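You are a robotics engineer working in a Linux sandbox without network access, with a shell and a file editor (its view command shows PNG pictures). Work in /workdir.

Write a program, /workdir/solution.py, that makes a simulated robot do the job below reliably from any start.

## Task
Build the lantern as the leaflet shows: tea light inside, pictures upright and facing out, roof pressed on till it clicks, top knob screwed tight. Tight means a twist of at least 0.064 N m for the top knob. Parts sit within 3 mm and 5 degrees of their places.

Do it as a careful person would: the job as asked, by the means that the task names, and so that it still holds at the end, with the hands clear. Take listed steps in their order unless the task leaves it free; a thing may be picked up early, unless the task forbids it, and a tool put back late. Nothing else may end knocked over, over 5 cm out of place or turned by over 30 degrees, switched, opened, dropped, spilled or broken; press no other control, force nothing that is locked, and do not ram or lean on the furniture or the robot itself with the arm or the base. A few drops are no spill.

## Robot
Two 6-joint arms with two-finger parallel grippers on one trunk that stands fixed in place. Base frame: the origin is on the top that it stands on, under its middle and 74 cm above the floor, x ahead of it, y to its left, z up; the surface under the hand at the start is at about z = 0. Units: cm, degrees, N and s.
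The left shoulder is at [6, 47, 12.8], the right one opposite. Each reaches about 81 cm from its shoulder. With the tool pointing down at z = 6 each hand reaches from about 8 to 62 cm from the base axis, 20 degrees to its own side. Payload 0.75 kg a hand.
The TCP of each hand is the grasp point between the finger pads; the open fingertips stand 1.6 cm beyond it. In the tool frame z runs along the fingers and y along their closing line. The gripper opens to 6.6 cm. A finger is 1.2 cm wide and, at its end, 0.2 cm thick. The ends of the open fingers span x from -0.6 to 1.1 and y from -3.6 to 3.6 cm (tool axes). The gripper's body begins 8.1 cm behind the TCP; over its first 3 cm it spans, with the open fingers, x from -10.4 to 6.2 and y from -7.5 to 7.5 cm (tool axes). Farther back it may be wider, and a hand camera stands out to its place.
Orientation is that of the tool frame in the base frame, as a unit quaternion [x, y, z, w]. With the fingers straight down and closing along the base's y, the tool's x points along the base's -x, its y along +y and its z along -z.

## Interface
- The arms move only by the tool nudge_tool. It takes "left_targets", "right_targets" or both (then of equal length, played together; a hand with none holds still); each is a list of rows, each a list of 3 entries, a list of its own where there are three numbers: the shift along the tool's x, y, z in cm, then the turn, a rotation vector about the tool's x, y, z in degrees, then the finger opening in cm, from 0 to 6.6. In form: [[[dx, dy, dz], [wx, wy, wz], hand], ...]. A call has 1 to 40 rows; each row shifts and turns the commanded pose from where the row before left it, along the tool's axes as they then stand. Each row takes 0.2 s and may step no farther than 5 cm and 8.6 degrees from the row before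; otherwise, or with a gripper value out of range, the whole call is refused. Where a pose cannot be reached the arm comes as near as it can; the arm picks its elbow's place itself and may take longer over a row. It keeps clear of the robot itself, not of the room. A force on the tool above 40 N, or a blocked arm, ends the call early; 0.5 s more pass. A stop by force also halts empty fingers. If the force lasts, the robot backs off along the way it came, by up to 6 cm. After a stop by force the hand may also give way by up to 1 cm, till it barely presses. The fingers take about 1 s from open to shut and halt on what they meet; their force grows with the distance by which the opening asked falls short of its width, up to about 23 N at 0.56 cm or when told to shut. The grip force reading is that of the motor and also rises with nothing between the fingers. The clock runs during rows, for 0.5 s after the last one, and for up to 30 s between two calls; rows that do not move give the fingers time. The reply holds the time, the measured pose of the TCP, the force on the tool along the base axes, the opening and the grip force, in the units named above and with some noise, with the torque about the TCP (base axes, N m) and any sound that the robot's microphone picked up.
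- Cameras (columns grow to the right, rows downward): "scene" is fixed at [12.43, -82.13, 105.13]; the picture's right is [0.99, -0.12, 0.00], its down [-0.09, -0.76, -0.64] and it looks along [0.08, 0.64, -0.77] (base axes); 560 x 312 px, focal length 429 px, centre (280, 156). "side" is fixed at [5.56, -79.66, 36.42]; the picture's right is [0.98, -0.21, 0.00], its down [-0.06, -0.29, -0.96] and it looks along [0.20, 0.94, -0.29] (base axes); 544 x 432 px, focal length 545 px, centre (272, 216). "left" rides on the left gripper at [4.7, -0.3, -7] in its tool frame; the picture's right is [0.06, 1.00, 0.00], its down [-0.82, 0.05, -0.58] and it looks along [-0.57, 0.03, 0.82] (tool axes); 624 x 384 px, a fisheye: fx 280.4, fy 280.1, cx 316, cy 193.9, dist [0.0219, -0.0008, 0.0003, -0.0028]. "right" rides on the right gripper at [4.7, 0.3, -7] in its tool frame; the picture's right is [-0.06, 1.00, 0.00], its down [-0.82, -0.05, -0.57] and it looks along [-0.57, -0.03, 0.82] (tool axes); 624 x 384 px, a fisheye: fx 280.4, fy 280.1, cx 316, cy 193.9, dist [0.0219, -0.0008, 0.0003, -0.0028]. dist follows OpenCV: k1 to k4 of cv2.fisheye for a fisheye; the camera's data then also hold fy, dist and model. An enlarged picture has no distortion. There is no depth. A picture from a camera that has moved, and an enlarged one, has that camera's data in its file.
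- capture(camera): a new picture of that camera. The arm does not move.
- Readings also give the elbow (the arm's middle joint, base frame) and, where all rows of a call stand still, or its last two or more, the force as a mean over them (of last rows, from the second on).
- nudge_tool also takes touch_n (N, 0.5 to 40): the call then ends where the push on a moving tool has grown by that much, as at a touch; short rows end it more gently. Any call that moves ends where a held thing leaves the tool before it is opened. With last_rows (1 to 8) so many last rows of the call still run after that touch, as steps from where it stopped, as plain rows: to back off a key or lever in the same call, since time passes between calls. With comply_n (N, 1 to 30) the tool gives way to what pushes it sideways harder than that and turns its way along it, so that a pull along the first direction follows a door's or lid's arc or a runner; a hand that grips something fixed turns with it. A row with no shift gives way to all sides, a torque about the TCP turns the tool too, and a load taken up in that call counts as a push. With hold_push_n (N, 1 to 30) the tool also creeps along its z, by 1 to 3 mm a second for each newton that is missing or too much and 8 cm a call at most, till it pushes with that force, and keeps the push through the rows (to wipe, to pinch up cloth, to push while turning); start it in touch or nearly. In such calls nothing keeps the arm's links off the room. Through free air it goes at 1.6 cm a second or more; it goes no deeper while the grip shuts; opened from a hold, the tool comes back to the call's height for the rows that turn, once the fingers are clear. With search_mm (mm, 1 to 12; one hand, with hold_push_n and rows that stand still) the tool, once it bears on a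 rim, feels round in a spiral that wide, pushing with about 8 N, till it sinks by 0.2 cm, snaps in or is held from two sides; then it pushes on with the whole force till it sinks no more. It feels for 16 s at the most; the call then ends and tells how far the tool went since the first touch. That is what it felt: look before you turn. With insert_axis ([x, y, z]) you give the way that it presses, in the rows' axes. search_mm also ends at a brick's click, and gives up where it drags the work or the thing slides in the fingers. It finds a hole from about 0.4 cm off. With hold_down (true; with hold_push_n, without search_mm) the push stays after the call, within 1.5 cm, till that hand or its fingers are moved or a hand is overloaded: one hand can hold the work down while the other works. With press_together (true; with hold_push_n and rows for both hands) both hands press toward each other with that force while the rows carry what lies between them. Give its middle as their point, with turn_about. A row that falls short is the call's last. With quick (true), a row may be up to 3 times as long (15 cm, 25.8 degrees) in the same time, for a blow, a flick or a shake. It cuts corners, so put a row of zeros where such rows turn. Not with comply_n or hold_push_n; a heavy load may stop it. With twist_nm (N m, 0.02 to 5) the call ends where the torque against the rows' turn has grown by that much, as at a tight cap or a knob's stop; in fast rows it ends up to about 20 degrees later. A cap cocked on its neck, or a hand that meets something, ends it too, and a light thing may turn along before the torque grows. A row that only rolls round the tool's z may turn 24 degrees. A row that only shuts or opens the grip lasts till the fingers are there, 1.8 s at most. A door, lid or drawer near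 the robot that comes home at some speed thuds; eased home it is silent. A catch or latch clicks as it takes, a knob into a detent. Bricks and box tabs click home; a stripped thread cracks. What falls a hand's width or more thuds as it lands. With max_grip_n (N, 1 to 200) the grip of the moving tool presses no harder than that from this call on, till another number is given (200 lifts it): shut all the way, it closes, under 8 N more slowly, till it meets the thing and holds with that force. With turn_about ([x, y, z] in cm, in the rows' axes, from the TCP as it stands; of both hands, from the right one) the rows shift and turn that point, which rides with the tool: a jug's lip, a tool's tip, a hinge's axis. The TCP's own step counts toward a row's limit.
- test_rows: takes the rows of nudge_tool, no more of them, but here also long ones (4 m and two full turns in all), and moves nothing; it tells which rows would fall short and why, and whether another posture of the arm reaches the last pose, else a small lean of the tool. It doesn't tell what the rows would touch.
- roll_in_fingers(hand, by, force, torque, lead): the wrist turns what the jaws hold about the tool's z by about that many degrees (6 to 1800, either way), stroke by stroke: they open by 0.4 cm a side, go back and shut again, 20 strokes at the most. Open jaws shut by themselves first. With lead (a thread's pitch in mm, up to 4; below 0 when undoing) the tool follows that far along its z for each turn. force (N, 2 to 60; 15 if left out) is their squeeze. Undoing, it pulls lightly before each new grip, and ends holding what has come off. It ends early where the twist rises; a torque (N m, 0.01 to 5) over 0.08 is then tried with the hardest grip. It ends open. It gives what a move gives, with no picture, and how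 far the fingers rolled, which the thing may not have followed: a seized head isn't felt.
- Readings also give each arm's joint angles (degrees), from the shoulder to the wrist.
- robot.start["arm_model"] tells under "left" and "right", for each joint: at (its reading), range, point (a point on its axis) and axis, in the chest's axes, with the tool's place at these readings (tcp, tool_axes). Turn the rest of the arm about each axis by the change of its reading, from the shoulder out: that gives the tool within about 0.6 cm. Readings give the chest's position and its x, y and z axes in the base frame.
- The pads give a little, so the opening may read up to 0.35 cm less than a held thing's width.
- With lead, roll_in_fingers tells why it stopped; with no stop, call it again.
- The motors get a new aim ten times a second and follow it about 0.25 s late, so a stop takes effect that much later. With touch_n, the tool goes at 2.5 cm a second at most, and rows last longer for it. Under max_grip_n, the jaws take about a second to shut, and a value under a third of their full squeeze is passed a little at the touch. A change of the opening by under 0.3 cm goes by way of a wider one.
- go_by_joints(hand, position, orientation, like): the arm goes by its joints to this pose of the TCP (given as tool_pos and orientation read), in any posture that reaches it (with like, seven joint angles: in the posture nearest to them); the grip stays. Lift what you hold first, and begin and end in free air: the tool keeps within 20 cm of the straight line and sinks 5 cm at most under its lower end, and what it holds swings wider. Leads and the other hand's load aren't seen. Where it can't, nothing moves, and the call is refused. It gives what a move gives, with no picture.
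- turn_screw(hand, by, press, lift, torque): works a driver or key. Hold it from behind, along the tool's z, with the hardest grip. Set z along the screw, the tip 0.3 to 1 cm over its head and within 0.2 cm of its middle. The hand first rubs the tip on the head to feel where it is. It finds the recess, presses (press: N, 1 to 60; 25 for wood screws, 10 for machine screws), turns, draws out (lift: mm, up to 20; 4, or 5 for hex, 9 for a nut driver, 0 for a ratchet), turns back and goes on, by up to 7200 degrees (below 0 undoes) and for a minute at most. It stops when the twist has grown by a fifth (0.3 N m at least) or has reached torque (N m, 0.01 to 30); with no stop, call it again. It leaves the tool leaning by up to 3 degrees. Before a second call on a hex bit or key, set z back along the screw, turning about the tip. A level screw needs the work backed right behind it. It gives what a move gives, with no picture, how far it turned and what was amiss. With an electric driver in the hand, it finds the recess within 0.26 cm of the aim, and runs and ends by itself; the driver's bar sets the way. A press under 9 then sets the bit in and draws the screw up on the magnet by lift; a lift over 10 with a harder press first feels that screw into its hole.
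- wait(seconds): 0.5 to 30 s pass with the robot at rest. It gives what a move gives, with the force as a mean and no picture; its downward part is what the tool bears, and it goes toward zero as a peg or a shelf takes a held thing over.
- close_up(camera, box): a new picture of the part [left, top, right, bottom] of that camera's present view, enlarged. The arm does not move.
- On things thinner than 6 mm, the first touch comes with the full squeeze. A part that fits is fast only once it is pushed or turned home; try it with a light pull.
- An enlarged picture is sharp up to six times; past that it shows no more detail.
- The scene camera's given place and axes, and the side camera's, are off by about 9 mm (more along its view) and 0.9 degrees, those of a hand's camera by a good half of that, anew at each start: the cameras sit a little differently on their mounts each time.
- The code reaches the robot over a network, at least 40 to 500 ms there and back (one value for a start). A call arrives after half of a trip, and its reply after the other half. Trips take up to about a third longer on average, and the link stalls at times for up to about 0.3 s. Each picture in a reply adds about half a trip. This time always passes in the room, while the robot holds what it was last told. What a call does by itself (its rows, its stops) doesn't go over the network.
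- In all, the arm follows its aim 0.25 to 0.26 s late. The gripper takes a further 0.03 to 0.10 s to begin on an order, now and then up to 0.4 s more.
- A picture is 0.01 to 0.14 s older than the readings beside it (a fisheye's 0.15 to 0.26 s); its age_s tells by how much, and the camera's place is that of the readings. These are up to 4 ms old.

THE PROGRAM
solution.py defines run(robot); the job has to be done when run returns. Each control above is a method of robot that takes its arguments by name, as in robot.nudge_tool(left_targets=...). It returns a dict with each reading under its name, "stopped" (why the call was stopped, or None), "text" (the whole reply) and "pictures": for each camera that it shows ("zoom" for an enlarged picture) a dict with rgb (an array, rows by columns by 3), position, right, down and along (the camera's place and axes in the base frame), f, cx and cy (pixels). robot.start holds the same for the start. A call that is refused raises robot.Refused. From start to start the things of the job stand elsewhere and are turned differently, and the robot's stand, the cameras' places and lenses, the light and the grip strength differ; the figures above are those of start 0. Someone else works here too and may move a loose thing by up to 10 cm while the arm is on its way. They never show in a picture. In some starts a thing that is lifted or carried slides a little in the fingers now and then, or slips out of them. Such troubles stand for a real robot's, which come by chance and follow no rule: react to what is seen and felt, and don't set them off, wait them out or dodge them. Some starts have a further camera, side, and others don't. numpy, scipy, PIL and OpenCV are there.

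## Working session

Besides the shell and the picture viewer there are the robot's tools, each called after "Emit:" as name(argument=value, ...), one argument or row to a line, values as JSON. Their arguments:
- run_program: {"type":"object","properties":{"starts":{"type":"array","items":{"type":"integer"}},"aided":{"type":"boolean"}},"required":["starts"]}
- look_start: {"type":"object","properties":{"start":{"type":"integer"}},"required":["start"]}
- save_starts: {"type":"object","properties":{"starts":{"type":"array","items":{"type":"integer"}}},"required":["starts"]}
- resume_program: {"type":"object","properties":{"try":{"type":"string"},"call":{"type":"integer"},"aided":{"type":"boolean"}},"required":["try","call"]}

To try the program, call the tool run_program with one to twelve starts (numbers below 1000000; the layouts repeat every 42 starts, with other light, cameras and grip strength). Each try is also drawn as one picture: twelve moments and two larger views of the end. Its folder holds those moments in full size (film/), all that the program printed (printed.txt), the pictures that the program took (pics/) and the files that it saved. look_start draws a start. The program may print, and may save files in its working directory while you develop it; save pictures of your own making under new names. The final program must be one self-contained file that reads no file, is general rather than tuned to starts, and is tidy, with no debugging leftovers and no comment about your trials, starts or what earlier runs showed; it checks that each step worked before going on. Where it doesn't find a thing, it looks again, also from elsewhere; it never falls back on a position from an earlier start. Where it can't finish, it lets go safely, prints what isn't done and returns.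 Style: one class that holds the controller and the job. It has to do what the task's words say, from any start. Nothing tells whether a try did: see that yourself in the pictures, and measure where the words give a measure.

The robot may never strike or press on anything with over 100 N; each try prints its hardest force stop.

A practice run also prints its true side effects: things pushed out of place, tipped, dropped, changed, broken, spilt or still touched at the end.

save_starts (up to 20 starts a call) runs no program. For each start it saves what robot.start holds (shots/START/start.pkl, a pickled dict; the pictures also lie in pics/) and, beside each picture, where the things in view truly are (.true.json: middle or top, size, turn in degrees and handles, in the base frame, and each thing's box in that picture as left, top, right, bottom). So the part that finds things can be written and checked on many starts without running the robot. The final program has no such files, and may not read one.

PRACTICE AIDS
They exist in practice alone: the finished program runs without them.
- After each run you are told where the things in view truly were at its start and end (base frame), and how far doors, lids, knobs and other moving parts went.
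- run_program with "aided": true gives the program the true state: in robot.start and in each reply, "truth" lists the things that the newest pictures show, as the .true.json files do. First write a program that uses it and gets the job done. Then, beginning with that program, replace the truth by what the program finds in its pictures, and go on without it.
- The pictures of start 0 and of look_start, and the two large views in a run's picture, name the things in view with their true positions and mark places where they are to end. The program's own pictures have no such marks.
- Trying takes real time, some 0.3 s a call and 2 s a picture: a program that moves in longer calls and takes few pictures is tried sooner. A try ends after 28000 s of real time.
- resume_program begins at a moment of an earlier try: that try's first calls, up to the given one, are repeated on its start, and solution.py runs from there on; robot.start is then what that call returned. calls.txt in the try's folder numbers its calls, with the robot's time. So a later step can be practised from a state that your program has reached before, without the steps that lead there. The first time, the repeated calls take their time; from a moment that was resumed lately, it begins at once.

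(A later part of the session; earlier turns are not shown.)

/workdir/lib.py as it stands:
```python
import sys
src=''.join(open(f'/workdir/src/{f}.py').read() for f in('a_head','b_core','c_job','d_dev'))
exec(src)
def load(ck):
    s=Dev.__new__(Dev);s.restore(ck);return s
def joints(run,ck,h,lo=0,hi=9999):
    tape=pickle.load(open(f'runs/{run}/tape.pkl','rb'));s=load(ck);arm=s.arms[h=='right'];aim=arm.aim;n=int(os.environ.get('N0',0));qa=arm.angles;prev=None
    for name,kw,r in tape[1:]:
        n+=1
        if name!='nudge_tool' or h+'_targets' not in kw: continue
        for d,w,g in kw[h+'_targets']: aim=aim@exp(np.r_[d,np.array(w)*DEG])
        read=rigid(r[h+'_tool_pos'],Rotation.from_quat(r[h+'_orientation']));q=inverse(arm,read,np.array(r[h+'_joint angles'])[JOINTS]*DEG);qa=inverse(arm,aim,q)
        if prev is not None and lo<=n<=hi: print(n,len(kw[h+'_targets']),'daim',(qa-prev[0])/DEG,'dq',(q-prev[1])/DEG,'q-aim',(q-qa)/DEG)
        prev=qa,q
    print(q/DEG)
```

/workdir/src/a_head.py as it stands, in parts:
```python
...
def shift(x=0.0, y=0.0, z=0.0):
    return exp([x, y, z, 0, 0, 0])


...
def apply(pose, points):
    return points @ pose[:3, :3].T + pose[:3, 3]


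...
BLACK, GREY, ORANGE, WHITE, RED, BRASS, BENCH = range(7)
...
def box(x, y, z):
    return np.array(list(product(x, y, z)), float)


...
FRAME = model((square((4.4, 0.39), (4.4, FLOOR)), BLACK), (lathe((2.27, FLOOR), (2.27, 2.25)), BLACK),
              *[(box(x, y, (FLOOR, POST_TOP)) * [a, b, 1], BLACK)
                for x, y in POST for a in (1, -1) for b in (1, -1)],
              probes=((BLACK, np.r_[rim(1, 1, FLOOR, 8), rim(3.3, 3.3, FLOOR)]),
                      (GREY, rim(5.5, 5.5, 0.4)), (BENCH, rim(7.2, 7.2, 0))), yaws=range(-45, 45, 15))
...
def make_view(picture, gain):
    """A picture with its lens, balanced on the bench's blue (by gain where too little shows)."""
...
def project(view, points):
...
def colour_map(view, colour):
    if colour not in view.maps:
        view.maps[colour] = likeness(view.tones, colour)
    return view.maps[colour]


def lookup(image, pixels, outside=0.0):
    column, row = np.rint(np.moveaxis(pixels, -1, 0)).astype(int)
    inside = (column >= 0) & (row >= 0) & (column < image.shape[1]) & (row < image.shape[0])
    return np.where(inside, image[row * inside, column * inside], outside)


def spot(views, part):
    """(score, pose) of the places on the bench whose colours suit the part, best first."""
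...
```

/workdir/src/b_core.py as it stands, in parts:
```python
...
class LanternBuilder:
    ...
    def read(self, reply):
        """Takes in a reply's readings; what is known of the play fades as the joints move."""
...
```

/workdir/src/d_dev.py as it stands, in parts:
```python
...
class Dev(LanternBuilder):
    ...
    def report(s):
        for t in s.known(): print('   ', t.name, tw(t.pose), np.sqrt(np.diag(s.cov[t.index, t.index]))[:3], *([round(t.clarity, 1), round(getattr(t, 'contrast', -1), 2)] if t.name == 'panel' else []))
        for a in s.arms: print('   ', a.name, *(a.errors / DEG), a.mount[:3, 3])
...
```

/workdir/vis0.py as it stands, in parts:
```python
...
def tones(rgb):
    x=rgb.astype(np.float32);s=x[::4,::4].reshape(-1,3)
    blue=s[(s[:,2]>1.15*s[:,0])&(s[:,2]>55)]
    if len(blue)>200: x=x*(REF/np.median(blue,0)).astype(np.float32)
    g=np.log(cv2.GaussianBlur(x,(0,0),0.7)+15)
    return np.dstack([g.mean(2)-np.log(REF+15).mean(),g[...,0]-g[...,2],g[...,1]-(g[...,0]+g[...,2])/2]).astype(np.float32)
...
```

```bash
cd /workdir && sed -n 78,142p runs/030_start14/printed.txt | cut -c1-150; cat > an11.py <<'EOF'
import pickle,sys
run=sys.argv[1]; lo,hi=int(sys.argv[2]),int(sys.argv[3]); names=sys.argv[4:]
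tape=pickle.load(open(f'runs/{run}/tape.pkl','rb')); last=None
for n,(name,kw,r) in enumerate(tape):
    if not lo<=n<=hi: continue
    cur=[(x['name'].split()[-1],x['centre'],x['yaw'],x['tilt']) for x in r.get('truth') or [] if any(k in x['name'] for k in names)]
    if cur and cur!=last: print(n,*cur); last=cur
EOF
python3 an11.py 030_start14 55 240 frame light | cut -c1-120 | head -60
```

```text
   m[26] l f492 tea light ok sup 0.93 n 163 chi 3 [ 0.01 -0.53  0.77 -0.23 -0.66  0.03]
    st[27] -1.27 off [ 0.25  0.03  4.73 -0.33 -0.17 -0.11] lag [-0.1  -0.05 -0.48] F [1.2, -0.9, 3.9] 5.93
    st[28] -0.74 off [ 0.1   0.02  3.99 -0.32 -0.18 -0.08] lag [-0.1  -0.07 -0.46] F [1.4, 0.3, 4.4] 5.93
    st[29] -0.29 off [ 0.05 -0.07  3.64 -0.21 -0.07 -0.07] lag [-0.11  0.   -0.4 ] F [0.9, -0.4, 3.9] 5.93
    st[30] -0.20 off [ 0.04  0.02  3.34  0.13  0.06 -0.07] lag [-0.13 -0.04 -0.3 ] F [-2.4, 2.6, 1.4] 5.93
   m[31] l f372 tea light ok sup 0.95 n 162 chi 0 [ 0.01 -0.02  0.04  0.1   0.11  0.21]
    st[32] -1.08 off [ 0.02  0.01  2.38 -0.05 -0.17 -0.23] lag [-0.13 -0.03 -0.44] F [0.2, 0.3, 3.3] 5.93
    st[33] -0.53 off [ 0.03 -0.01  1.89 -0.04 -0.18 -0.21] lag [-0.15 -0.03 -0.48] F [1.0, -0.3, 3.1] 5.93
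    st[34] -0.23 off [ 0.01 -0.02  1.58 -0.04 -0.07 -0.08] lag [-0.16 -0.02 -0.39] F [1.4, -0.6, 3.4] 5.93
    st[35] -0.20 off [-0.06 -0.09  1.42  0.07 -0.07 -0.08] lag [-0.09  0.07 -0.44] F [-0.5, 1.1, 3.3] 5.93
   m[36] l f372 tea light ok sup 0.96 n 169 chi 1 [ 0.02 -0.03  0.05  0.07  0.2  -0.4 ]
    st[37] -0.83 off [-0.19 -0.13  0.62 -0.1   0.21  0.23] lag [ 0.05  0.16 -0.49] F [0.7, -0.7, 3.5] 5.93
    st[38] -0.37 off [-0.09 -0.09  0.27 -0.09  0.2   0.13] lag [ 0.06  0.2  -0.5 ] F [0.6, -0.2, 4.2] 5.93
    st[39] -0.20 off [-0.02 -0.02  0.07 -0.09  0.2   0.13] lag [ 0.03  0.19 -0.5 ] F [0.1, -0.3, 4.2] 5.93
    st[40] -0.20 off [ 0.1   0.06 -0.21  0.05 -0.26  0.14] lag [-0.06  0.12 -0.41] F [-3.2, 2.7, 1.5] 5.93
    st[42]  1.00 off [-0.29  0.19  0.04  0.53  0.82 -0.02] lag [ 0.25 -0.13  0.61] F [-1.6, 1.2, -4.1] 3.56
    st[43]  4.00 off [-0.11  0.02  3.5   0.48  0.98 -0.2 ] lag [ 0.24 -0.09  1.2 ] F [1.2, -0.6, -5.4] 3.56
   m[46] l f601 nest      ok sup 1.00 n 49 chi 1 [ 0.24  0.29  0.09  0.28 -0.26  0.04]
   m[46] l f601 frame     ok sup 0.79 n 243 chi 3 [0.04 0.03 0.02 0.11 0.03 0.17]
   m[46] l f601 tea light ok sup 0.87 n 131 chi 0 [-0.03  0.    0.02 -0.14  0.65  0.  ]
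   m[47] r f489 nest      ok sup 0.79 n 196 chi 2 [ 0.01 -0.34  0.05 -0.1  -0.28 -0.17]
   m[47] r f489 frame     NO sup 0.82 n 439 chi 65 [ 0.12  0.16 -0.27 -0.1  -0.06 -0.15]
   m[47] r f489 tea light NO sup 0.24 n 104 chi 21 [ -1.12   0.24  -0.57  -2.49 -15.86   2.45]
   W[47] tea light True [-0.26 -0.06 10.9  -0.46  0.75 -0.5 ] hand [0.44 0.   2.09] [ -0.78   0.4  -57.29]
## [47] line_up
    st[48] -2.00 off [-0.08 -0.12  9.28 -0.52  0.38  0.18] lag [-0.08 -0.06 -0.36] F [0.9, -0.4, 3.0] 3.56
    st[49] -2.00 off [ 0.05 -0.07  7.4  -0.24  0.    0.07] lag [-0.15 -0.03 -0.47] F [-0.2, -1.2, 4.4] 3.56
    st[50] -2.00 off [ 0.1  -0.11  5.4  -0.21 -0.04  0.07] lag [-0.22  0.06 -0.46] F [0.4, -1.7, 3.8] 3.56
    st[51] -2.00 off [ 0.06 -0.02  3.4  -0.29 -0.09  0.19] lag [-0.23  0.05 -0.45] F [-0.1, -0.7, 4.2] 3.56
    st[52] -1.22 off [ 0.1   0.02  2.21  0.42 -0.2  -0.11] lag [-0.3   0.04 -0.48] F [0.8, -0.9, 3.5] 3.56
    st[53] -0.50 off [ 0.06 -0.02  1.71 -0.03 -0.24 -0.19] lag [-0.31  0.06 -0.48] F [0.4, -1.2, 3.9] 3.56
    st[54] -0.20 off [ 0.07 -0.05  1.47 -0.02 -0.24 -0.18] lag [-0.35  0.11 -0.45] F [0.2, -0.9, 3.2] 3.56
    st[55] -0.20 off [-0.16 -0.03  1.26 -0.04  0.32 -0.17] lag [-0.18  0.11 -0.43] F [-0.4, -0.9, 4.3] 3.56
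   m[56] l f388 nest      ok sup 0.97 n 15 chi 1 [ 0.09  0.06  0.16  0.01 -0.25  0.01]
   m[56] l f388 frame     ok sup 0.81 n 219 chi 8 [-0.    0.   -0.05 -0.04  0.33  0.13]
   m[56] l f388 tea light ok sup 0.88 n 129 chi 1 [-0.01  0.    0.03  0.08 -0.04  0.13]
   m[57] r f742 nest      ok sup 0.86 n 188 chi 1 [-0.05 -0.05 -0.03 -0.14  0.06 -0.11]
   m[57] r f742 frame     ok sup 0.51 n 260 chi 44 [ 0.07  0.08 -0.17 -0.15  0.03 -0.2 ]
   m[57] r f742 tea light ok sup 0.99 n 24 chi 6 [-0.02 -0.01 -0.06  0.03 -0.11  0.05]
   W[57] tea light True [-0.27 -0.1   1.14  0.04  0.18 -0.09] hand [0.45 0.01 2.08] [ -0.73   0.33 -57.29]
    st[58] -0.30 off [-0.1  -0.06  0.78  0.16  0.18 -0.07] lag [-0.18  0.14 -0.37] F [0.1, -1.7, 2.9] 3.56
    st[59] -0.30 off [-0.13 -0.01  0.41  0.17  0.17  0.07] lag [-0.1   0.13 -0.3 ] F [-0.5, -2.6, 2.1] 3.56
    st[60] -0.20 off [-0.04  0.    0.25  0.07 -0.07  0.3 ] lag [-0.1   0.13 -0.34] F [0.5, -3.2, 5.3] 3.56
    st[61] -0.20 off [-0.02 -0.03  0.26 -0.16 -0.08 -0.03] lag [-0.09  0.15 -0.54] F [-0.8, 2.2, 5.5] 3.56
    st[62] -0.20 off [-0.   -0.04  0.25 -0.17  0.03 -0.38] lag [-0.11  0.17 -0.73] F [-3.5, 4.4, 8.2] 3.56
    st[63] -0.20 off [ 0.04 -0.15  0.25 -0.38 -0.2  -0.38] lag [-0.14  0.29 -0.93] F [-1.0, 2.2, 11.7] 3.56
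    st[64] -0.20 off [ 0.04 -0.15  0.23 -0.38 -0.32 -0.38] lag [-0.15  0.32 -1.11] F [-1.5, 4.0, 14.0] 3.56
    st[66]  1.60 off [-0.12  0.29  0.59  1.09  0.43  0.06] lag [ 0.   -0.07  0.69] F [0.1, -0.5, -3.0] 3.56
## [66] line_up
   m[67] l f388 nest      ok sup 1.00 n 23 chi 0 [ 0.05  0.04  0.02  0.08 -0.1  -0.08]
   m[67] l f388 frame     ok sup 0.89 n 134 chi 16 [-0.1   0.04 -0.02 -0.22  0.2  -0.1 ]
   m[67] l f388 tea light ok sup 0.88 n 129 chi 0 [ 0.01 -0.    0.02  0.02 -0.02  0.03]
   m[68] r f741 nest      ok sup 0.85 n 190 chi 4 [ 0.01 -0.04  0.11  0.01 -0.05 -0.01]
   m[68] r f741 frame     ok sup 0.54 n 261 chi 40 [ 0.02  0.09 -0.14 -0.2  -0.   -0.1 ]
   m[68] r f741 tea light ok sup 0.91 n 22 chi 2 [-0.03  0.01 -0.01 -0.01 -0.06  0.09]
   W[68] tea light True [-0.1   0.22  0.59  1.16  0.35  0.31] hand [0.45 0.01 2.07] [ -0.7    0.3  -57.29]
    st[69] -0.25 off [-0.02  0.06  0.43  0.6   0.1   0.32] lag [-0.01 -0.04  0.61] F [4.1, -9.0, -0.2] 3.56
    st[70] -0.20 off [ 0.01  0.    0.35  0.26 -0.03 -0.13] lag [-0.03 -0.    0.48] F [3.7, -7.7, -0.9] 3.56
    st[71] -0.20 off [ 0.02 -0.01  0.3   0.14 -0.04 -0.12] lag [-0.04  0.01  0.33] F [1.9, -8.2, -0.3] 3.56
    st[72] -0.20 off [ 0.03 -0.06  0.28 -0.08 -0.16 -0.12] lag [-0.05  0.06  0.15] F [2.1, -7.2, 2.3] 3.56
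    st[73] -0.20 off [ 0.03 -0.09  0.26 -0.43  0.05  0.12] lag [-0.06  0.09 -0.02] F [3.4, -8.2, 4.1] 3.56
    st[74] -0.20 off [ 0.05 -0.12  0.26 -0.54 -0.07  0.12] lag [-0.09  0.13 -0.22] F [1.1, -4.9, 6.8] 3.56
    st[75] -0.20 off [ 0.05 -0.15  0.26 -0.65 -0.07  0.12] lag [-0.09  0.17 -0.43] F [1.2, -2.9, 7.8] 3.56
    st[77]  1.60 off [-0.09  0.34  1.11  0.7   0.45  0.19] lag [ 0.03 -0.25  1.07] F [0.4, -1.2, -6.4] 3.56
## [77] line_up
55 ('light', [24.3, 4.9, 4.9], 35.0, 0) ('frame', [24.5, 5.0, 5.1], -90.0, 0)
57 ('light', [24.3, 4.9, 4.8], 35.0, 0) ('frame', [24.5, 5.0, 5.1], -90.0, 0)
58 ('light', [24.4, 4.9, 4.5], 35.0, 1) ('frame', [24.5, 5.0, 5.1], -90.0, 0)
59 ('light', [24.4, 5.0, 4.1], 35.0, 0) ('frame', [24.5, 5.0, 5.1], -90.0, 0)
60 ('light', [24.5, 5.0, 4.0], 36.0, 1) ('frame', [24.5, 5.0, 5.1], -90.0, 0)
61 ('light', [24.5, 4.9, 4.0], 35.0, 1) ('frame', [24.5, 5.0, 5.1], -90.0, 0)
63 ('light', [24.5, 4.9, 4.0], 35.0, 1) ('frame', [24.5, 4.9, 5.1], -90.0, 0)
64 ('light', [24.5, 4.9, 3.9], 35.0, 1) ('frame', [24.5, 4.9, 5.1], -90.0, 0)
66 ('light', [24.4, 5.2, 4.3], 35.0, 1) ('frame', [24.4, 5.1, 5.1], -90.0, 0)
69 ('light', [24.4, 5.1, 4.1], 35.0, 1) ('frame', [24.4, 5.1, 5.1], -90.0, 0)
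70 ('light', [24.5, 5.1, 4.0], 35.0, 1) ('frame', [24.5, 5.1, 5.1], -90.0, 0)
72 ('light', [24.5, 5.0, 4.0], 35.0, 1) ('frame', [24.5, 5.0, 5.1], -90.0, 0)
73 ('light', [24.5, 5.0, 3.9], 35.0, 1) ('frame', [24.5, 5.0, 5.1], -90.0, 0)
75 ('light', [24.5, 4.9, 3.9], 35.0, 1) ('frame', [24.5, 5.0, 5.1], -90.0, 0)
76 ('light', [24.5, 5.0, 4.0], 35.0, 1) ('frame', [24.5, 5.0, 5.1], -90.0, 0)
77 ('light', [24.4, 5.3, 4.8], 35.0, 1) ('frame', [24.5, 5.1, 5.1], -90.0, 0)
80 ('light', [24.5, 5.1, 5.6], 35.0, 1) ('frame', [24.5, 5.1, 5.1], -90.0, 0)
81 ('light', [24.6, 5.0, 5.7], 35.0, 1) ('frame', [24.5, 5.1, 5.1], -90.0, 0)
82 ('light', [24.6, 4.8, 5.7], 35.0, 1) ('frame', [24.5, 5.1, 5.1], -90.0, 0)
83 ('light', [24.6, 4.8, 5.5], 35.0, 1) ('frame', [24.5, 5.1, 5.1], -90.0, 0)
85 ('light', [24.6, 4.8, 5.4], 35.0, 1) ('frame', [24.5, 5.1, 5.1], -90.0, 0)
86 ('light', [24.6, 4.8, 5.3], 35.0, 1) ('frame', [24.5, 5.1, 5.1], -90.0, 0)
87 ('light', [24.6, 4.9, 5.2], 35.0, 1) ('frame', [24.5, 5.1, 5.1], -90.0, 0)
88 ('light', [24.5, 5.0, 4.8], 35.0, 1) ('frame', [24.5, 5.1, 5.1], -90.0, 0)
91 ('light', [24.5, 5.0, 4.7], 35.0, 1) ('frame', [24.5, 5.1, 5.1], -90.0, 0)
92 ('light', [24.5, 5.0, 4.4], 35.0, 1) ('frame', [24.5, 5.1, 5.1], -90.0, 0)
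93 ('light', [24.5, 5.0, 4.0], 35.0, 1) ('frame', [24.5, 5.1, 5.1], -90.0, 0)
95 ('light', [24.5, 5.0, 3.9], 35.0, 0) ('frame', [24.5, 5.0, 5.1], -90.0, 0)
96 ('light', [24.5, 4.9, 3.9], 35.0, 0) ('frame', [24.6, 5.0, 5.1], -90.0, 0)
98 ('light', [24.5, 4.9, 3.9], 35.0, 0) ('frame', [24.6, 4.9, 5.1], -90.0, 0)
100 ('light', [24.4, 5.3, 4.3], 35.0, 1) ('frame', [24.4, 5.1, 5.1], -90.0, 0)
102 ('light', [24.4, 5.3, 4.4], 35.0, 1) ('frame', [24.4, 5.1, 5.1], -90.0, 0)
103 ('light', [24.5, 5.1, 4.2], 35.0, 1) ('frame', [24.5, 5.0, 5.1], -90.0, 0)
104 ('light', [24.5, 5.0, 4.1], 35.0, 0) ('frame', [24.5, 5.0, 5.1], -90.0, 0)
105 ('light', [24.5, 5.0, 4.0], 35.0, 0) ('frame', [24.5, 5.0, 5.1], -90.0, 0)
107 ('light', [24.5, 5.0, 4.0], 35.0, 1) ('frame', [24.5, 5.0, 5.1], -90.0, 0)
109 ('light', [24.5, 5.0, 4.0], 35.0, 1) ('frame', [24.6, 4.9, 5.1], -90.0, 0)
110 ('light', [24.5, 5.0, 4.0], 35.0, 1) ('frame', [24.5, 5.0, 5.1], -90.0, 0)
111 ('light', [24.3, 5.4, 4.5], 35.0, 1) ('frame', [24.5, 5.1, 5.1], -90.0, 0)
114 ('light', [24.5, 5.0, 5.7], 31.0, 4) ('frame', [24.5, 5.1, 5.1], -90.0, 0)
115 ('light', [24.7, 4.9, 5.6], 31.0, 4) ('frame', [24.5, 5.1, 5.1], -90.0, 0)
116 ('light', [24.6, 4.8, 5.5], 31.0, 3) ('frame', [24.5, 5.1, 5.1], -90.0, 0)
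117 ('light', [24.6, 4.9, 5.3], 31.0, 3) ('frame', [24.5, 5.1, 5.1], -90.0, 0)
118 ('light', [24.5, 4.9, 5.1], 31.0, 3) ('frame', [24.5, 5.1, 5.1], -90.0, 0)
119 ('light', [24.5, 5.0, 5.1], 31.0, 3) ('frame', [24.5, 5.1, 5.1], -90.0, 0)
121 ('light', [24.5, 4.9, 5.1], 31.0, 3) ('frame', [24.5, 5.1, 5.1], -90.0, 0)
122 ('light', [24.4, 5.0, 4.9], 30.0, 3) ('frame', [24.5, 5.1, 5.1], -90.0, 0)
125 ('light', [24.4, 5.0, 4.6], 30.0, 4) ('frame', [24.5, 5.1, 5.1], -90.0, 0)
126 ('light', [24.4, 5.0, 4.3], 30.0, 4) ('frame', [24.5, 5.1, 5.1], -90.0, 0)
127 ('light', [24.4, 4.9, 4.2], 30.0, 4) ('frame', [24.5, 5.1, 5.1], -90.0, 0)
128 ('light', [24.5, 4.8, 3.9], 30.0, 3) ('frame', [24.5, 5.0, 5.1], -90.0, 0)
134 ('light', [24.4, 5.1, 4.2], 30.0, 4) ('frame', [24.4, 5.1, 5.1], -90.0, 0)
135 ('light', [24.4, 5.2, 4.2], 30.0, 4) ('frame', [24.4, 5.1, 5.1], -90.0, 0)
137 ('light', [24.5, 5.1, 5.5], 30.0, 3) ('frame', [24.4, 5.1, 5.1], -90.0, 0)
138 ('light', [24.5, 5.0, 5.3], 30.0, 2) ('frame', [24.4, 5.1, 5.1], -90.0, 0)
139 ('light', [24.5, 5.0, 5.1], 30.0, 2) ('frame', [24.4, 5.1, 5.1], -90.0, 0)
140 ('light', [24.4, 5.0, 4.9], 30.0, 1) ('frame', [24.5, 5.1, 5.1], -90.0, 0)
143 ('light', [24.5, 5.0, 4.7], 30.0, 1) ('frame', [24.6, 5.0, 5.1], -90.0, 0)
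144 ('light', [24.5, 5.0, 4.5], 30.0, 1) ('frame', [24.6, 5.0, 5.1], -90.0, 0)
145 ('light', [24.5, 5.0, 4.4], 30.0, 0) ('frame', [24.6, 5.0, 5.1], -90.0, 0)
```

```bash
cd /workdir && python3 an11.py 030_start14 205 240 frame light | cut -c1-120; sed -n 350,370p runs/030_start14/printed.txt | cut -c1-150; grep -nE "^##|Setback|W\[" runs/030_start7/printed.txt | sed -n '9,16p' | cut -c1-150;  python3 an11.py 030_start7 50 72 frame light | cut -c1-120; grep -h "W\[.*tea light" runs/030_start{3,6,8,9,10,11,12,13,15}/printed.txt | cut -c1-140
```

```text
205 ('light', [24.5, 5.1, 4.0], 30.0, 1) ('frame', [24.5, 5.0, 5.1], -90.0, 0)
206 ('light', [24.4, 5.3, 4.5], 30.0, 1) ('frame', [24.5, 5.4, 5.4], -90.0, 4)
207 ('light', [24.4, 5.4, 4.5], 30.0, 1) ('frame', [24.5, 5.1, 5.1], -90.0, 0)
209 ('light', [24.6, 5.3, 5.3], 30.0, 1) ('frame', [24.5, 5.1, 5.1], -90.0, 0)
210 ('light', [24.8, 5.0, 5.5], 30.0, 1) ('frame', [24.6, 5.0, 5.1], -90.0, 0)
211 ('light', [24.8, 4.8, 5.5], 30.0, 1) ('frame', [24.6, 5.0, 5.1], -90.0, 0)
212 ('light', [24.8, 4.8, 5.4], 30.0, 1) ('frame', [24.6, 5.0, 5.1], -90.0, 0)
213 ('light', [24.7, 4.7, 5.3], 30.0, 2) ('frame', [24.6, 5.0, 5.1], -90.0, 0)
216 ('light', [24.7, 4.7, 5.2], 30.0, 2) ('frame', [24.6, 5.0, 5.1], -90.0, 0)
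217 ('light', [24.7, 4.8, 5.1], 30.0, 2) ('frame', [24.6, 5.0, 5.1], -90.0, 0)
218 ('light', [24.7, 4.7, 5.0], 30.0, 2) ('frame', [24.6, 5.0, 5.1], -90.0, 0)
221 ('light', [24.6, 4.9, 4.6], 30.0, 1) ('frame', [24.6, 5.0, 5.1], -90.0, 0)
222 ('light', [24.5, 5.0, 4.4], 30.0, 1) ('frame', [24.6, 5.0, 5.1], -90.0, 0)
223 ('light', [24.5, 4.9, 4.0], 30.0, 1) ('frame', [24.6, 5.0, 5.1], -90.0, 0)
225 ('light', [24.5, 4.9, 3.9], 30.0, 1) ('frame', [24.6, 5.0, 5.1], -90.0, 0)
229 ('light', [24.5, 4.9, 3.8], 30.0, 1) ('frame', [24.6, 5.0, 5.1], -90.0, 0)
230 ('light', [24.5, 4.8, 3.8], 30.0, 1) ('frame', [24.6, 4.9, 5.1], -90.0, 0)
231 ('light', [24.5, 4.8, 3.8], 29.0, 1) ('frame', [24.6, 4.9, 5.1], -90.0, 0)
232 ('light', [24.5, 4.9, 3.8], 29.0, 1) ('frame', [24.6, 5.0, 5.1], -90.0, 0)
233 ('light', [24.5, 4.9, 3.9], 29.0, 1) ('frame', [24.5, 5.1, 5.2], -90.0, 1)
234 ('light', [24.5, 7.3, 4.4], 26.0, 8) ('frame', [24.5, 7.1, 5.7], -90.0, 8)
   W[220] tea light True [ 0.08 -0.38  1.31 -1.01 -0.65  0.01] hand [0.46 0.05 2.1 ] [ -0.77  -2.51 -57.24]
    st[221] -0.30 off [-0.06 -0.03  0.86 -0.1  -0.28  0.12] lag [-0.13  0.08 -0.5 ] F [-1.9, 3.3, 1.7] 3.59
    st[222] -0.30 off [-0.08 -0.01  0.69  0.01 -0.17  0.01] lag [-0.08  0.09 -0.63] F [-0.7, -2.0, 3.8] 3.59
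    st[223] -0.30 off [-0.09 -0.03  0.35 -0.1  -0.07  0.03] lag [-0.02  0.11 -0.58] F [-0.5, -1.0, 4.9] 3.59
    st[224] -0.20 off [-0.09 -0.04  0.27 -0.1  -0.07  0.03] lag [ 0.04  0.14 -0.71] F [-1.8, 0.4, 6.0] 3.59
    st[225] -0.20 off [-0.09 -0.05  0.25 -0.1  -0.07  0.03] lag [ 0.09  0.18 -0.89] F [-2.1, 0.2, 9.0] 3.59
    st[226] -0.20 off [-0.1  -0.06  0.23 -0.1  -0.07  0.03] lag [ 0.12  0.2  -1.07] F [-6.2, 8.3, 10.8] 3.59
    st[227] -0.20 off [-0.07 -0.07  0.2  -0.1  -0.07  0.04] lag [ 0.11  0.22 -1.24] F [-6.0, 8.2, 13.0] 3.59
    st[228] -0.20 off [-0.04 -0.18  0.19 -0.1  -0.07  0.04] lag [ 0.13  0.34 -1.43] F [-4.0, 3.9, 16.6] 3.59
    st[229] -0.20 off [-0.07 -0.25  0.14 -0.21 -0.07  0.04] lag [ 0.17  0.44 -1.59] F [-5.5, 5.2, 19.3] 3.58
    st[230] -0.20 off [-0.06 -0.28  0.13 -0.32 -0.19  0.04] lag [ 0.18  0.51 -1.78] F [-4.7, 4.5, 21.8] 3.58
## [231] leave [-0.06 -0.28  0.13 -0.44 -0.19  0.05]
    st[233]  1.00 off [-0.03  0.11  0.01  0.33  0.46 -0.13] lag [ 0.28  0.76 -0.48] F [-1.0, -3.5, -2.0] 4.42
    st[234] 10.00 off [0.37 0.89 8.6  3.06 1.19 0.58] lag [-0.09 -0.05  0.98] F [0.7, -1.1, -5.2] 4.57
   m[235] l f494 nest      ok sup 0.67 n 44 chi 0 [ 0.1   0.08 -0.09  0.12 -0.17 -0.02]
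   m[235] l f494 frame     NO sup 0.11 n 388 chi 4 [ 0.02 -0.02  0.04 -0.27  0.15  0.16]
   m[235] l f494 tea light NO sup 0.04 n 131 chi 12 [-1.05  0.97 -0.07 -4.11 -3.47  0.41]
   m[236] r f757 nest      ok sup 0.75 n 187 chi 5 [-0.   -0.02  0.02 -0.1  -0.14 -0.08]
   m[236] r f757 frame     NO sup 0.05 n 437 chi 0 [-0.   -0.01 -0.01  0.    0.02  0.01]
   m[236] r f757 tea light NO sup 0.07 n 57 chi 5 [ 0.63 -0.4   0.59  2.07  0.48 -0.44]
   W[236] tea light False [-0.06 -0.28  0.13 -0.44 -0.19  0.05] hand [ 0.61 -0.39 10.87] [  0.45  -0.4  -57.29]
64:## [16] grasp tea light left at [12.47 -6.39  0.   -0.01  0.01 -0.  ] grip [  0.35   0.     2.36   0.   180.     0.  ]
89:   W[38] tea light True [ 0.14  0.04 11.39 -0.32 -0.25  0.54] hand [0.43 0.02 2.05] [ -0.45   0.21 -57.29]
90:## [38] line_up
104:   W[47] tea light True [-0.15  0.04  1.18 -0.28  0.16  0.21] hand [0.44 0.02 2.05] [ -0.46   0.2  -57.29]
114:## [57] line_up
121:   W[59] tea light True [-0.16  0.26  0.59  1.23  0.67 -0.29] hand [0.44 0.02 2.04] [ -0.54   0.2  -57.29]
131:## [69] line_up
138:   W[71] tea light True [-0.17  0.4   0.66  1.1   0.56 -0.14] hand [0.45 0.03 2.03] [ -0.57   0.19 -57.29]
50 ('light', [24.5, 4.9, 4.2], -150.0, 1) ('frame', [24.5, 5.0, 5.1], -90.0, 0)
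51 ('light', [24.5, 4.9, 4.0], -150.0, 1) ('frame', [24.5, 4.9, 5.1], -90.0, 0)
53 ('light', [24.5, 4.8, 4.0], -150.0, 1) ('frame', [24.5, 4.9, 5.1], -90.0, 0)
56 ('light', [24.5, 4.9, 4.0], -150.0, 1) ('frame', [24.5, 4.9, 5.1], -90.0, 0)
57 ('light', [24.4, 5.3, 4.3], -150.0, 2) ('frame', [24.5, 5.1, 5.1], -90.0, 0)
58 ('light', [24.3, 5.3, 4.3], -150.0, 2) ('frame', [24.5, 5.1, 5.1], -90.0, 0)
60 ('light', [24.5, 4.9, 4.4], -150.0, 1) ('frame', [24.5, 5.0, 5.1], -90.0, 0)
61 ('light', [24.5, 4.9, 4.3], -150.0, 1) ('frame', [24.5, 5.0, 5.1], -90.0, 0)
62 ('light', [24.5, 5.0, 4.1], -150.0, 1) ('frame', [24.5, 5.0, 5.1], -90.0, 0)
63 ('light', [24.5, 4.9, 4.0], -150.0, 1) ('frame', [24.5, 5.0, 5.1], -90.0, 0)
66 ('light', [24.5, 4.9, 4.0], -150.0, 1) ('frame', [24.6, 5.0, 5.1], -90.0, 0)
69 ('light', [24.3, 5.4, 4.4], -150.0, 2) ('frame', [24.4, 5.1, 5.1], -90.0, 0)
72 ('light', [24.5, 5.1, 5.7], -150.0, 1) ('frame', [24.4, 5.1, 5.1], -90.0, 0)
   W[39] tea light True [ 0.36  0.29 12.65  0.82  1.37  0.29] hand [0.43 0.   2.33] [ -0.68  -0.16 -57.29]
   W[53] tea light True [-0.09 -0.38  0.64 -0.57  0.68 -0.01] hand [0.43 0.   2.29] [ -0.95   0.28 -57.29]
   W[56] tea light True [ 0.5  -0.32  0.73 -0.98 -1.69  0.48] hand [ 0.44 -0.    2.28] [ -1.09   0.46 -57.28]
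   W[59] tea light True [ 0.19  0.03  1.33 -0.45 -0.93 -0.  ] hand [ 0.44 -0.    2.28] [ -1.28   0.55 -57.28]
   W[75] tea light True [-0.08  0.03  0.07 -0.13  0.18 -0.22] hand [ 0.78  0.15 12.42] [ -1.5    0.49 -57.27]
   W[40] tea light True [-0.19 -0.06  9.9   0.59  0.27 -1.31] hand [0.34 0.02 2.82] [ -0.17  -0.05 -57.3 ]
   W[49] tea light True [-0.08 -0.14  1.16  0.06  0.17 -0.49] hand [0.34 0.02 2.84] [ -0.29   0.07 -57.3 ]
   W[59] tea light True [-0.18 -0.04  0.28 -0.18  0.29 -0.17] hand [ 0.57 -0.34 11.88] [ -0.74   1.65 -57.27]
   W[40] tea light True [ 0.06  0.15 10.56  0.26  0.42  0.63] hand [0.36 0.01 2.1 ] [ -0.72  -0.48 -57.29]
   W[50] tea light True [0.01 0.01 1.33 0.22 0.02 0.58] hand [0.37 0.01 2.08] [ -0.68  -0.47 -57.29]
   W[61] tea light True [ 0.13 -0.14  0.78 -0.26 -1.01 -0.  ] hand [0.38 0.01 2.06] [ -0.74  -0.52 -57.29]
   W[77] tea light True [-0.02 -0.1   0.08  0.14  0.23  0.58] hand [ 0.61  0.06 12.13] [ -1.2   -0.64 -57.28]
   W[40] tea light True [ 0.56 -0.46 11.34  0.53  0.67  2.02] hand [ 0.03 -0.28  2.24] [ -0.29  -1.41 -57.28]
   W[49] tea light True [-0.2   0.37  1.12 -1.09  1.08 -0.92] hand [0.29 0.12 2.32] [ -1.25  -0.54 -57.28]
   W[56] tea light True [-0.03 -0.27  1.33 -0.52  0.   -0.26] hand [0.28 0.12 2.34] [ -1.22  -0.44 -57.28]
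   W[70] tea light True [0.02 0.09 0.05 0.38 0.56 0.57] hand [ 0.57  0.02 11.93] [ -1.92   0.29 -57.26]
   W[86] tea light True [ 0.08 -0.36 10.56 -0.28  0.69 -0.54] hand [ 0.21 -0.    2.42] [ -0.75  -0.14 -57.29]
   W[96] tea light True [ 0.05 -0.07  1.3  -0.12 -0.46 -0.38] hand [ 0.21 -0.    2.4 ] [ -0.53  -0.13 -57.29]
   W[107] tea light True [ 0.04  0.02  0.07 -0.15  0.39  0.19] hand [ 0.11  0.36 11.33] [ -0.79  -1.48 -57.27]
   W[46] tea light True [-0.52 -0.55 11.   -0.64 -0.43 -0.66] hand [0.38 0.01 2.18] [ -0.34   0.14 -57.29]
   W[56] tea light True [-0.16 -0.26  1.17  0.1   0.09 -0.69] hand [0.39 0.01 2.17] [ -0.36  -0.05 -57.29]
   W[69] tea light True [-0.03  0.12  0.09 -0.23  0.58 -0.8 ] hand [ 0.37 -0.16 11.46] [ -0.54   1.53 -57.27]
   W[40] tea light True [-0.33  0.05 10.97  0.16 -0.04 -0.91] hand [ 0.39 -0.    2.21] [  0.    -0.41 -57.29]
   W[49] tea light True [-0.2   0.12  1.35  0.08  0.33 -0.52] hand [0.39 0.01 2.22] [  0.05  -0.5  -57.29]
   W[63] tea light True [-0.11  0.01  0.11  0.08  0.45  0.06] hand [ 0.29  0.28 11.2 ] [  0.02  -1.89 -57.26]
   W[39] tea light True [ 0.37 -0.36 10.72 -0.49  0.09  0.63] hand [0.23 0.01 2.25] [ -0.46   0.16 -57.29]
   W[49] tea light True [-0.09 -0.27  1.28 -0.24 -0.17 -0.16] hand [0.24 0.01 2.26] [ -0.38   0.13 -57.29]
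   W[59] tea light True [ 0.03  0.12 -0.15  0.35 -0.36 -0.56] hand [ 0.3  -0.32 11.66] [  0.26   1.13 -57.28]
   W[47] tea light True [ 0.1   0.23 10.92  0.57  0.17  0.62] hand [0.46 0.02 2.29] [ -0.61  -0.2  -57.29]
   W[57] tea light True [-0.13 -0.    1.22  0.04  0.13  0.87] hand [0.47 0.01 2.28] [ -0.48  -0.15 -57.29]
   W[70] tea light True [-0.09  0.06  0.08  0.17  0.45  0.4 ] hand [ 0.48 -0.34 11.68] [ -0.49   1.2  -57.28]
```

```bash
cd /workdir && ls runs/030_start4/pics | head -8 && python3 - <<'EOF'
import cv2,numpy as np,glob
f=sorted(glob.glob('runs/030_start4/pics/*.png'))
f=[x for x in f if 'left' in x or 'right' in x]
im=[cv2.imread(x) for x in (f[2],f[3],f[6],f[7])]
print(f[2],f[3],f[6],f[7])
cv2.imwrite('tmp/v.png',np.vstack([np.hstack(im[:2]),np.hstack(im[2:])]))
EOF
```

```text
000_left.json
000_left.png
000_right.json
000_right.png
000_scene.json
000_scene.png
000_side.json
000_side.png
runs/030_start4/pics/002_left.png runs/030_start4/pics/005_left.png runs/030_start4/pics/013_right.png runs/030_start4/pics/017_right.png
```

View /workdir/tmp/v.png

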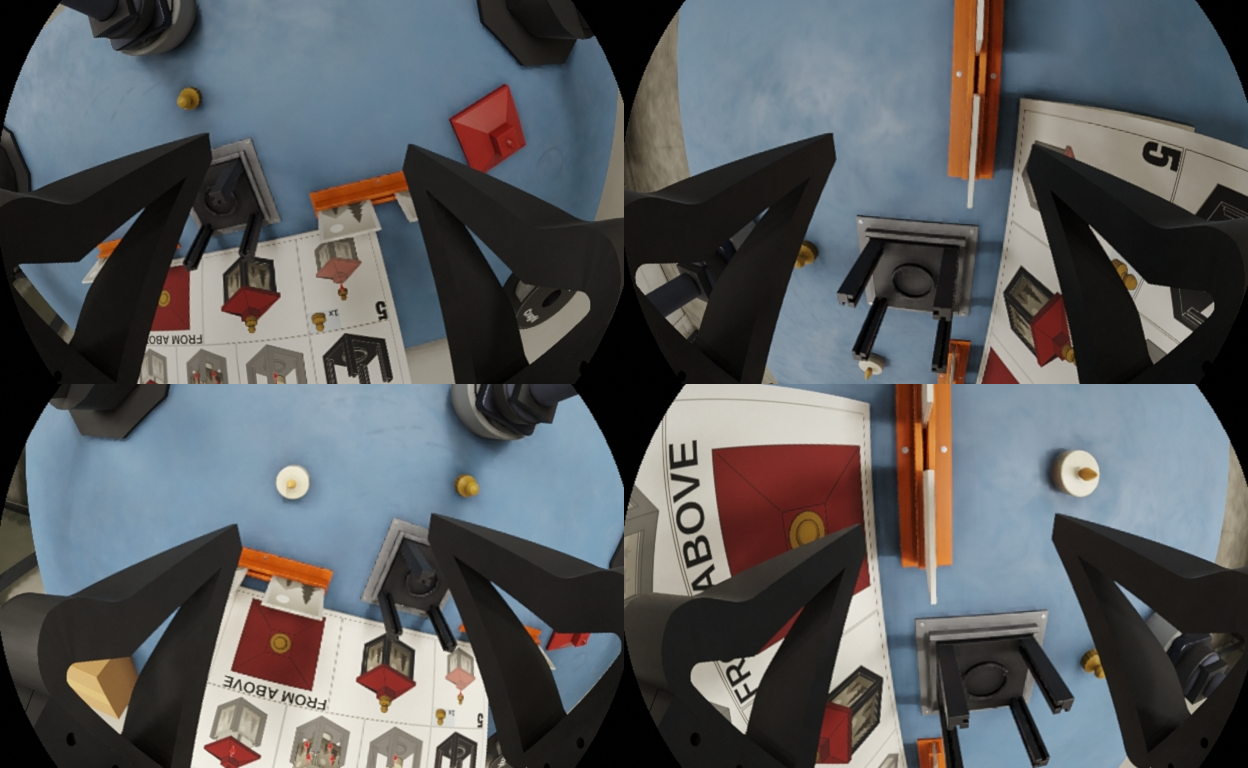

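```bash
cd /workdir && cat > t_frame.py <<'EOF'
exec(open('lib.py').read())
import glob,json,sys
from PIL import Image
def views(run,limit=8):
    out=[]
    for f in sorted(glob.glob(f'runs/{run}/pics/*.json')):
        if 'true' in f or '000_' in f or 'zoom' in f: continue
        d=json.load(open(f)); d['rgb']=np.array(Image.open(f[:-5]+'.png').convert('RGB')); out.append((f,make_view(d,np.ones(3,np.float32))))
        if len(out)==limit: break
    return out
if __name__=='__main__':
  for run,xy in (('030_start4',(24.5,0)),('030_start14',(24.5,5)),('030_start6',(14.5,0)),('030_start11',(14.5,5))):
    print(run)
    for f,v in views(run):
        best=None
        for p in box(np.arange(-3,3.1,.5),np.arange(-3,3.1,.5),[0]):
            T=shift(xy[0]+p[0],xy[1]+p[1]); sc=[]
            for c,pts in FRAME.probes:
                px=project(v,apply(T,pts)); sh=lookup(colour_map(v,c),px,0.3); be=lookup(colour_map(v,BENCH),px,0)
                sc.append((sh if c==BENCH else sh*(1-be)).mean())
            if best is None or np.prod(sc)>np.prod(best[0]): best=sc,T
        t=lookup(v.tones[...,0],project(v,apply(best[1],FRAME.probes[0][1])))
        print(' ',f[-13:-5],np.array(best[0]),round(np.prod(best[0]),2),'tone',np.percentile(t,(10,50,90)),[(round(s,2),tuple(p[:2,3].round())) for s,p in spot([v],FRAME)][:2])
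EOF
python3 t_frame.py 2>&1 | sed 's/np.float64//g' | cut -c1-170
```

```text
030_start4
  002_left [0.99 0.49 0.66] 0.32 tone [-1.26 -1.08 -0.92] [((0.32), ((26.0), (-2.0)))]
  005_left [0.98 0.59 0.88] 0.51 tone [-1.35 -0.83 -0.57] [((0.49), ((24.0), (-1.0)))]
  008_left [1.   0.07 0.35] 0.02 tone [-1.51 -1.46 -1.05] []
  011_left [1.   0.11 0.18] 0.02 tone [-1.43 -1.41 -0.97] []
  13_right [0.97 0.52 0.64] 0.33 tone [-1.16 -1.05 -0.86] [((0.33), ((24.0), (2.0)))]
  17_right [0.98 0.53 0.86] 0.45 tone [-1.23 -1.05 -0.94] [((0.5), ((23.0), (2.0)))]
  20_right [1.   0.24 0.39] 0.1 tone [-1.38 -1.33 -1.29] []
  23_right [0.97 0.09 0.5 ] 0.04 tone [-1.71 -1.27 -1.22] []
030_start14
  002_left [0.91 0.74 0.92] 0.62 tone [-1.12 -0.85 -0.69] [((0.55), ((26.0), (7.0)))]
  005_left [0.89 0.58 0.92] 0.47 tone [-1.04 -0.71 -0.44] [((0.4), ((26.0), (6.0)))]
  008_left [0.92 0.25 0.59] 0.14 tone [-1.66 -1.27 -0.42] []
  011_left [1.   0.24 0.59] 0.14 tone [-1.59 -1.25 -1.21] []
  13_right [1.   0.44 0.5 ] 0.22 tone [-1.23 -1.13 -0.9 ] []
  16_right [1.   0.5  0.85] 0.42 tone [-1.24 -1.03 -0.9 ] [((0.42), ((25.0), (7.0)))]
  19_right [1.   0.18 0.38] 0.07 tone [-1.68 -1.44 -1.35] []
  22_right [1.   0.28 0.33] 0.09 tone [-1.34 -1.32 -0.96] []
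030_start6
  002_left [0.99 0.67 0.83] 0.55 tone [-1.13 -0.95 -0.83] [((0.48), ((16.0), (1.0)))]
  005_left [0.92 0.4  0.71] 0.26 tone [-1.15 -0.87 -0.44] []
  008_left [0.7  0.44 0.58] 0.18 tone [-1.21 -0.53 -0.1 ] []
  011_left [1.   0.65 0.92] 0.6 tone [-1.18 -0.95 -0.72] [((0.6), ((15.0), (2.0)))]
  13_right [1.   0.74 0.75] 0.55 tone [-1.3  -1.06 -0.86] [((0.52), ((14.0), (2.0)))]
  16_right [0.99 0.58 0.63] 0.36 tone [-1.22 -1.06 -0.97] [((0.31), ((14.0), (1.0)))]
  19_right [1.   0.47 0.58] 0.27 tone [-1.38 -1.13 -1.06] []
  22_right [1.   0.66 0.89] 0.59 tone [-1.38 -1.18 -1.08] [((0.49), ((14.0), (2.0)))]
030_start11
  002_left [0.99 0.76 0.88] 0.66 tone [-1.02 -0.73 -0.59] [((0.64), ((15.0), (6.0)))]
  005_left [0.89 0.53 0.72] 0.33 tone [-1.18 -0.66 -0.32] [((0.34), ((15.0), (5.0)))]
  008_left [0.74 0.73 0.82] 0.44 tone [-1.27 -0.57 -0.16] [((0.4), ((16.0), (5.0)))]
  011_left [0.99 0.73 0.97] 0.7 tone [-1.05 -0.75 -0.59] [((0.75), ((16.0), (6.0)))]
  13_right [0.99 0.61 0.69] 0.42 tone [-1.17 -0.95 -0.84] [((0.37), ((14.0), (4.0)))]
  16_right [0.98 0.55 0.64] 0.34 tone [-1.24 -0.92 -0.78] [((0.33), ((14.0), (3.0)))]
  19_right [0.99 0.46 0.58] 0.26 tone [-1.35 -1.04 -0.84] []
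  22_right [1.   0.64 0.85] 0.54 tone [-1.28 -1.08 -0.91] [((0.55), ((14.0), (3.0)))]
```

```bash
cd /workdir && sed -n 1,48p runs/030_start4/printed.txt | grep -v TRUE | cut -c1-130; python3 - <<'EOF'
exec(open('/workdir/lib.py').read())
s=load('/workdir/runs/030_start4/ck_b50.pkl'); s.report()
EOF
```

```text
== checkpoint s0 call 0 clock 0.0
## [0] look_out left [14. 14. 25.]
   m[2] l f280 fingers   ok sup 0.88 n 48 chi 2 [ 0.33 -0.31 -0.39  0.07 -0.22  0.07]
   m[2] l f280 rack      ok sup 0.79 n 133 chi 14 [ 4.16  0.93 -6.75  8.34  0.9   2.89]
   m[2] l f280 panel     NO sup 0.13 n 53 chi 3 [ 0.46  0.53 -0.67  1.78 -0.22  1.51]
   m[2] l f280 panel     NO sup 0.05 n 24 chi 0 [-0.02  0.1   0.01 -0.09  0.02 -0.06]
   m[2] l f280 roof      ok sup 0.83 n 208 chi 13 [-0.88 -0.28  1.7   0.67 -0.41  3.88]
   m[2] l f280 top knob  ok sup 0.74 n 211 chi 6 [-0.4   0.48  1.34 -1.08  1.02  0.26]
## [2] look_out left [26. 16. 22.]
   m[4] l f280 fingers   ok sup 0.85 n 48 chi 0 [-0.    0.   -0.    0.11 -0.07  0.06]
   m[4] l f280 rack      NO sup 0.23 n 168 chi 6 [-1.56 -0.63  0.54 -1.16  1.61  0.19]
   m[4] l f280 rack      NO sup 0.56 n 137 chi 3 [ 0.03  0.43  0.92 -1.41 -0.57  7.08]
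   m[4] l f280 panel     ok sup 0.71 n 59 chi 53 [-2.07  2.19  0.39  1.15 -6.11 -4.37]
   m[4] l f280 panel     ok sup 0.72 n 13 chi 13 [-0.26  1.19  0.25  0.63 -3.12  0.22]
## [4] look_out left [28. 26. 23.]
   m[6] l f280 fingers   ok sup 0.85 n 48 chi 0 [ 0.    0.   -0.    0.02  0.01 -0.02]
   m[6] l f280 rack      ok sup 0.55 n 55 chi 3 [ 0.    0.55 -0.36  0.73 -0.37 -1.35]
   m[6] l f280 panel     NO sup 0.14 n 10 chi 0 [ 0.04 -0.08 -0.04 -0.02  0.01 -0.02]
   m[6] l f280 panel     NO sup 0.51 n 51 chi 13 [-0.22  0.1   0.8  -0.43 -0.88  0.09]
## [6] look_out left [16. 28. 26.]
   m[8] l f280 fingers   ok sup 0.92 n 48 chi 0 [ 0.    0.    0.    0.02 -0.04 -0.02]
   m[8] l f280 rack      ok sup 0.71 n 85 chi 5 [ 1.07  0.17  0.63 -0.88 -1.19  1.62]
   m[8] l f280 panel     NO sup 0.22 n 37 chi 5 [-0.2  -0.68  0.38 -0.35 -0.02 -0.16]
   m[8] l f280 panel     NO sup 0.43 n 78 chi 63 [-1.03  0.08  2.67 -2.03  1.31 -0.91]
## [8] look_out right [ 14. -14.  25.]
   m[10] r f280 fingers   ok sup 0.87 n 48 chi 3 [ 0.29  0.64 -0.05 -0.22 -0.07 -0.4 ]
   m[10] r f280 rack      NO sup 0.16 n 208 chi 29 [  6.08 -18.28 -15.91 -18.87   1.82 -11.84]
   m[10] r f280 rack      ok sup 0.77 n 129 chi 23 [ 4.47  2.26 -7.6  -6.66  2.16 -3.08]
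   m[10] r f280 panel     NO sup 0.30 n 67 chi 11 [ 0.59 -4.96 -1.98 -2.72  0.47 -5.31]
   m[10] r f280 panel     NO sup 0.13 n 24 chi 6 [ 0.18 -0.14  0.35  0.61  1.04  0.21]
   m[10] r f280 panel     NO sup 0.18 n 63 chi 21 [-0.14 -0.97  1.24  3.36  2.03  1.78]
   m[10] r f280 tea light NO sup 0.84 n 160 chi 94 [-0.95 -0.33  4.41  3.81  0.95  0.59]
## [10] look_out right [ 26. -16.  22.]
   m[12] r f280 fingers   ok sup 0.86 n 48 chi 0 [ 0.    0.    0.   -0.11  0.07 -0.04]
   m[12] r f280 rack      NO sup 0.08 n 202 chi 8 [-0.99  3.14  4.59  4.93 -1.11  2.8 ]
   m[12] r f280 rack      NO sup 0.50 n 132 chi 19 [-1.19  2.42 -0.05  2.86 -1.47  3.57]
   m[12] r f280 panel     NO sup 0.46 n 76 chi 1 [-2.06  0.04 -0.11 -0.2   1.48  1.83]
   m[12] r f280 panel     NO sup 0.33 n 39 chi 7 [-1.55 -2.45 -5.22 -5.32  1.6   1.04]
   m[12] r f280 panel     NO sup 0.25 n 36 chi 15 [-3.43 -0.61 -0.42 -3.9   4.97 -3.29]
   m[12] r f280 panel     NO sup 0.18 n 49 chi 3 [ 0.7  -0.34  1.27  2.11 -1.55  1.39]
   m[12] r f280 tea light NO sup 0.78 n 172 chi 74 [ 3.12 -0.9   6.56  9.   -3.85 -0.13]
## [12] look_out right [ 28. -26.  23.]
   m[14] r f280 fingers   ok sup 0.87 n 48 chi 0 [ 0.    0.    0.   -0.06  0.03 -0.02]
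   m[14] r f280 rack      NO sup 0.30 n 59 chi 6 [-2.72 -2.02 -1.45 -3.19  1.71 -0.31]
   m[14] r f280 panel     NO sup 0.24 n 78 chi 27 [-4.54 -0.96  1.2  -1.15 -2.22 -0.43]
   m[14] r f280 panel     ok sup 0.65 n 11 chi 5 [-2.8  -0.71 -0.75 -1.65  2.13 -0.4 ]
   m[14] r f280 tea light ok sup 0.71 n 176 chi 60 [ 2.43 -2.66  5.16  7.34 -3.15 -0.24]
## [14] look_out right [ 16. -28.  26.]
    rack [29.58 17.19 -0.01 -0.1  -0.07 -0.88] [0.37 0.44 0.02]
    rack [ 29.19 -19.49  -0.    -0.03  -0.02  -2.76] [0.38 0.44 0.02]
    panel [ 29.59  12.11   0.33  -3.83  -0.09 178.97] [0.38 0.45 0.04] 1.5 0.26
    panel [ 29.64  22.42   0.37  -4.35   0.61 178.91] [0.36 0.44 0.04] 4.1 0.71
    panel [ 29.   -24.48   0.45  -1.83  -0.18 177.5 ] [0.39 0.44 0.04] 4.3 0.59
    panel [ 29.38 -14.72   0.4    0.07   0.05 177.21] [0.38 0.44 0.04] 3.3 0.51
    tea light [ 15.46 -16.08   0.     0.02  -0.    -0.  ] [0.4  0.46 0.02]
    roof [24.48 35.88  0.    0.04  0.02 18.28] [0.39 0.48 0.02]
    top knob [ 8.83 -3.46  0.    0.01  0.02  0.  ] [0.53 0.45 0.02]
    leaflet [35.25  0.25  0.    0.    0.    3.  ] [1.   1.   0.02]
    left [ 0.    1.78 -0.65  2.39  1.1   0.23] [ 0.   -6.3   0.21 -1.24 -0.36 -0.  ] [ 0.2   1.51  0.26 -0.26 -1.51 -0.3 ] [ 4.35 -0.01 -6.64]
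    right [ 3.5  -0.91  0.02 -1.21  2.61  6.67] [ 0.   -2.41 -0.32 -1.44 -0.01  0.  ] [ 0.07  0.8   0.3   0.74 -1.22 -0.04] [ 4.38 -0.27 -6.91]
```

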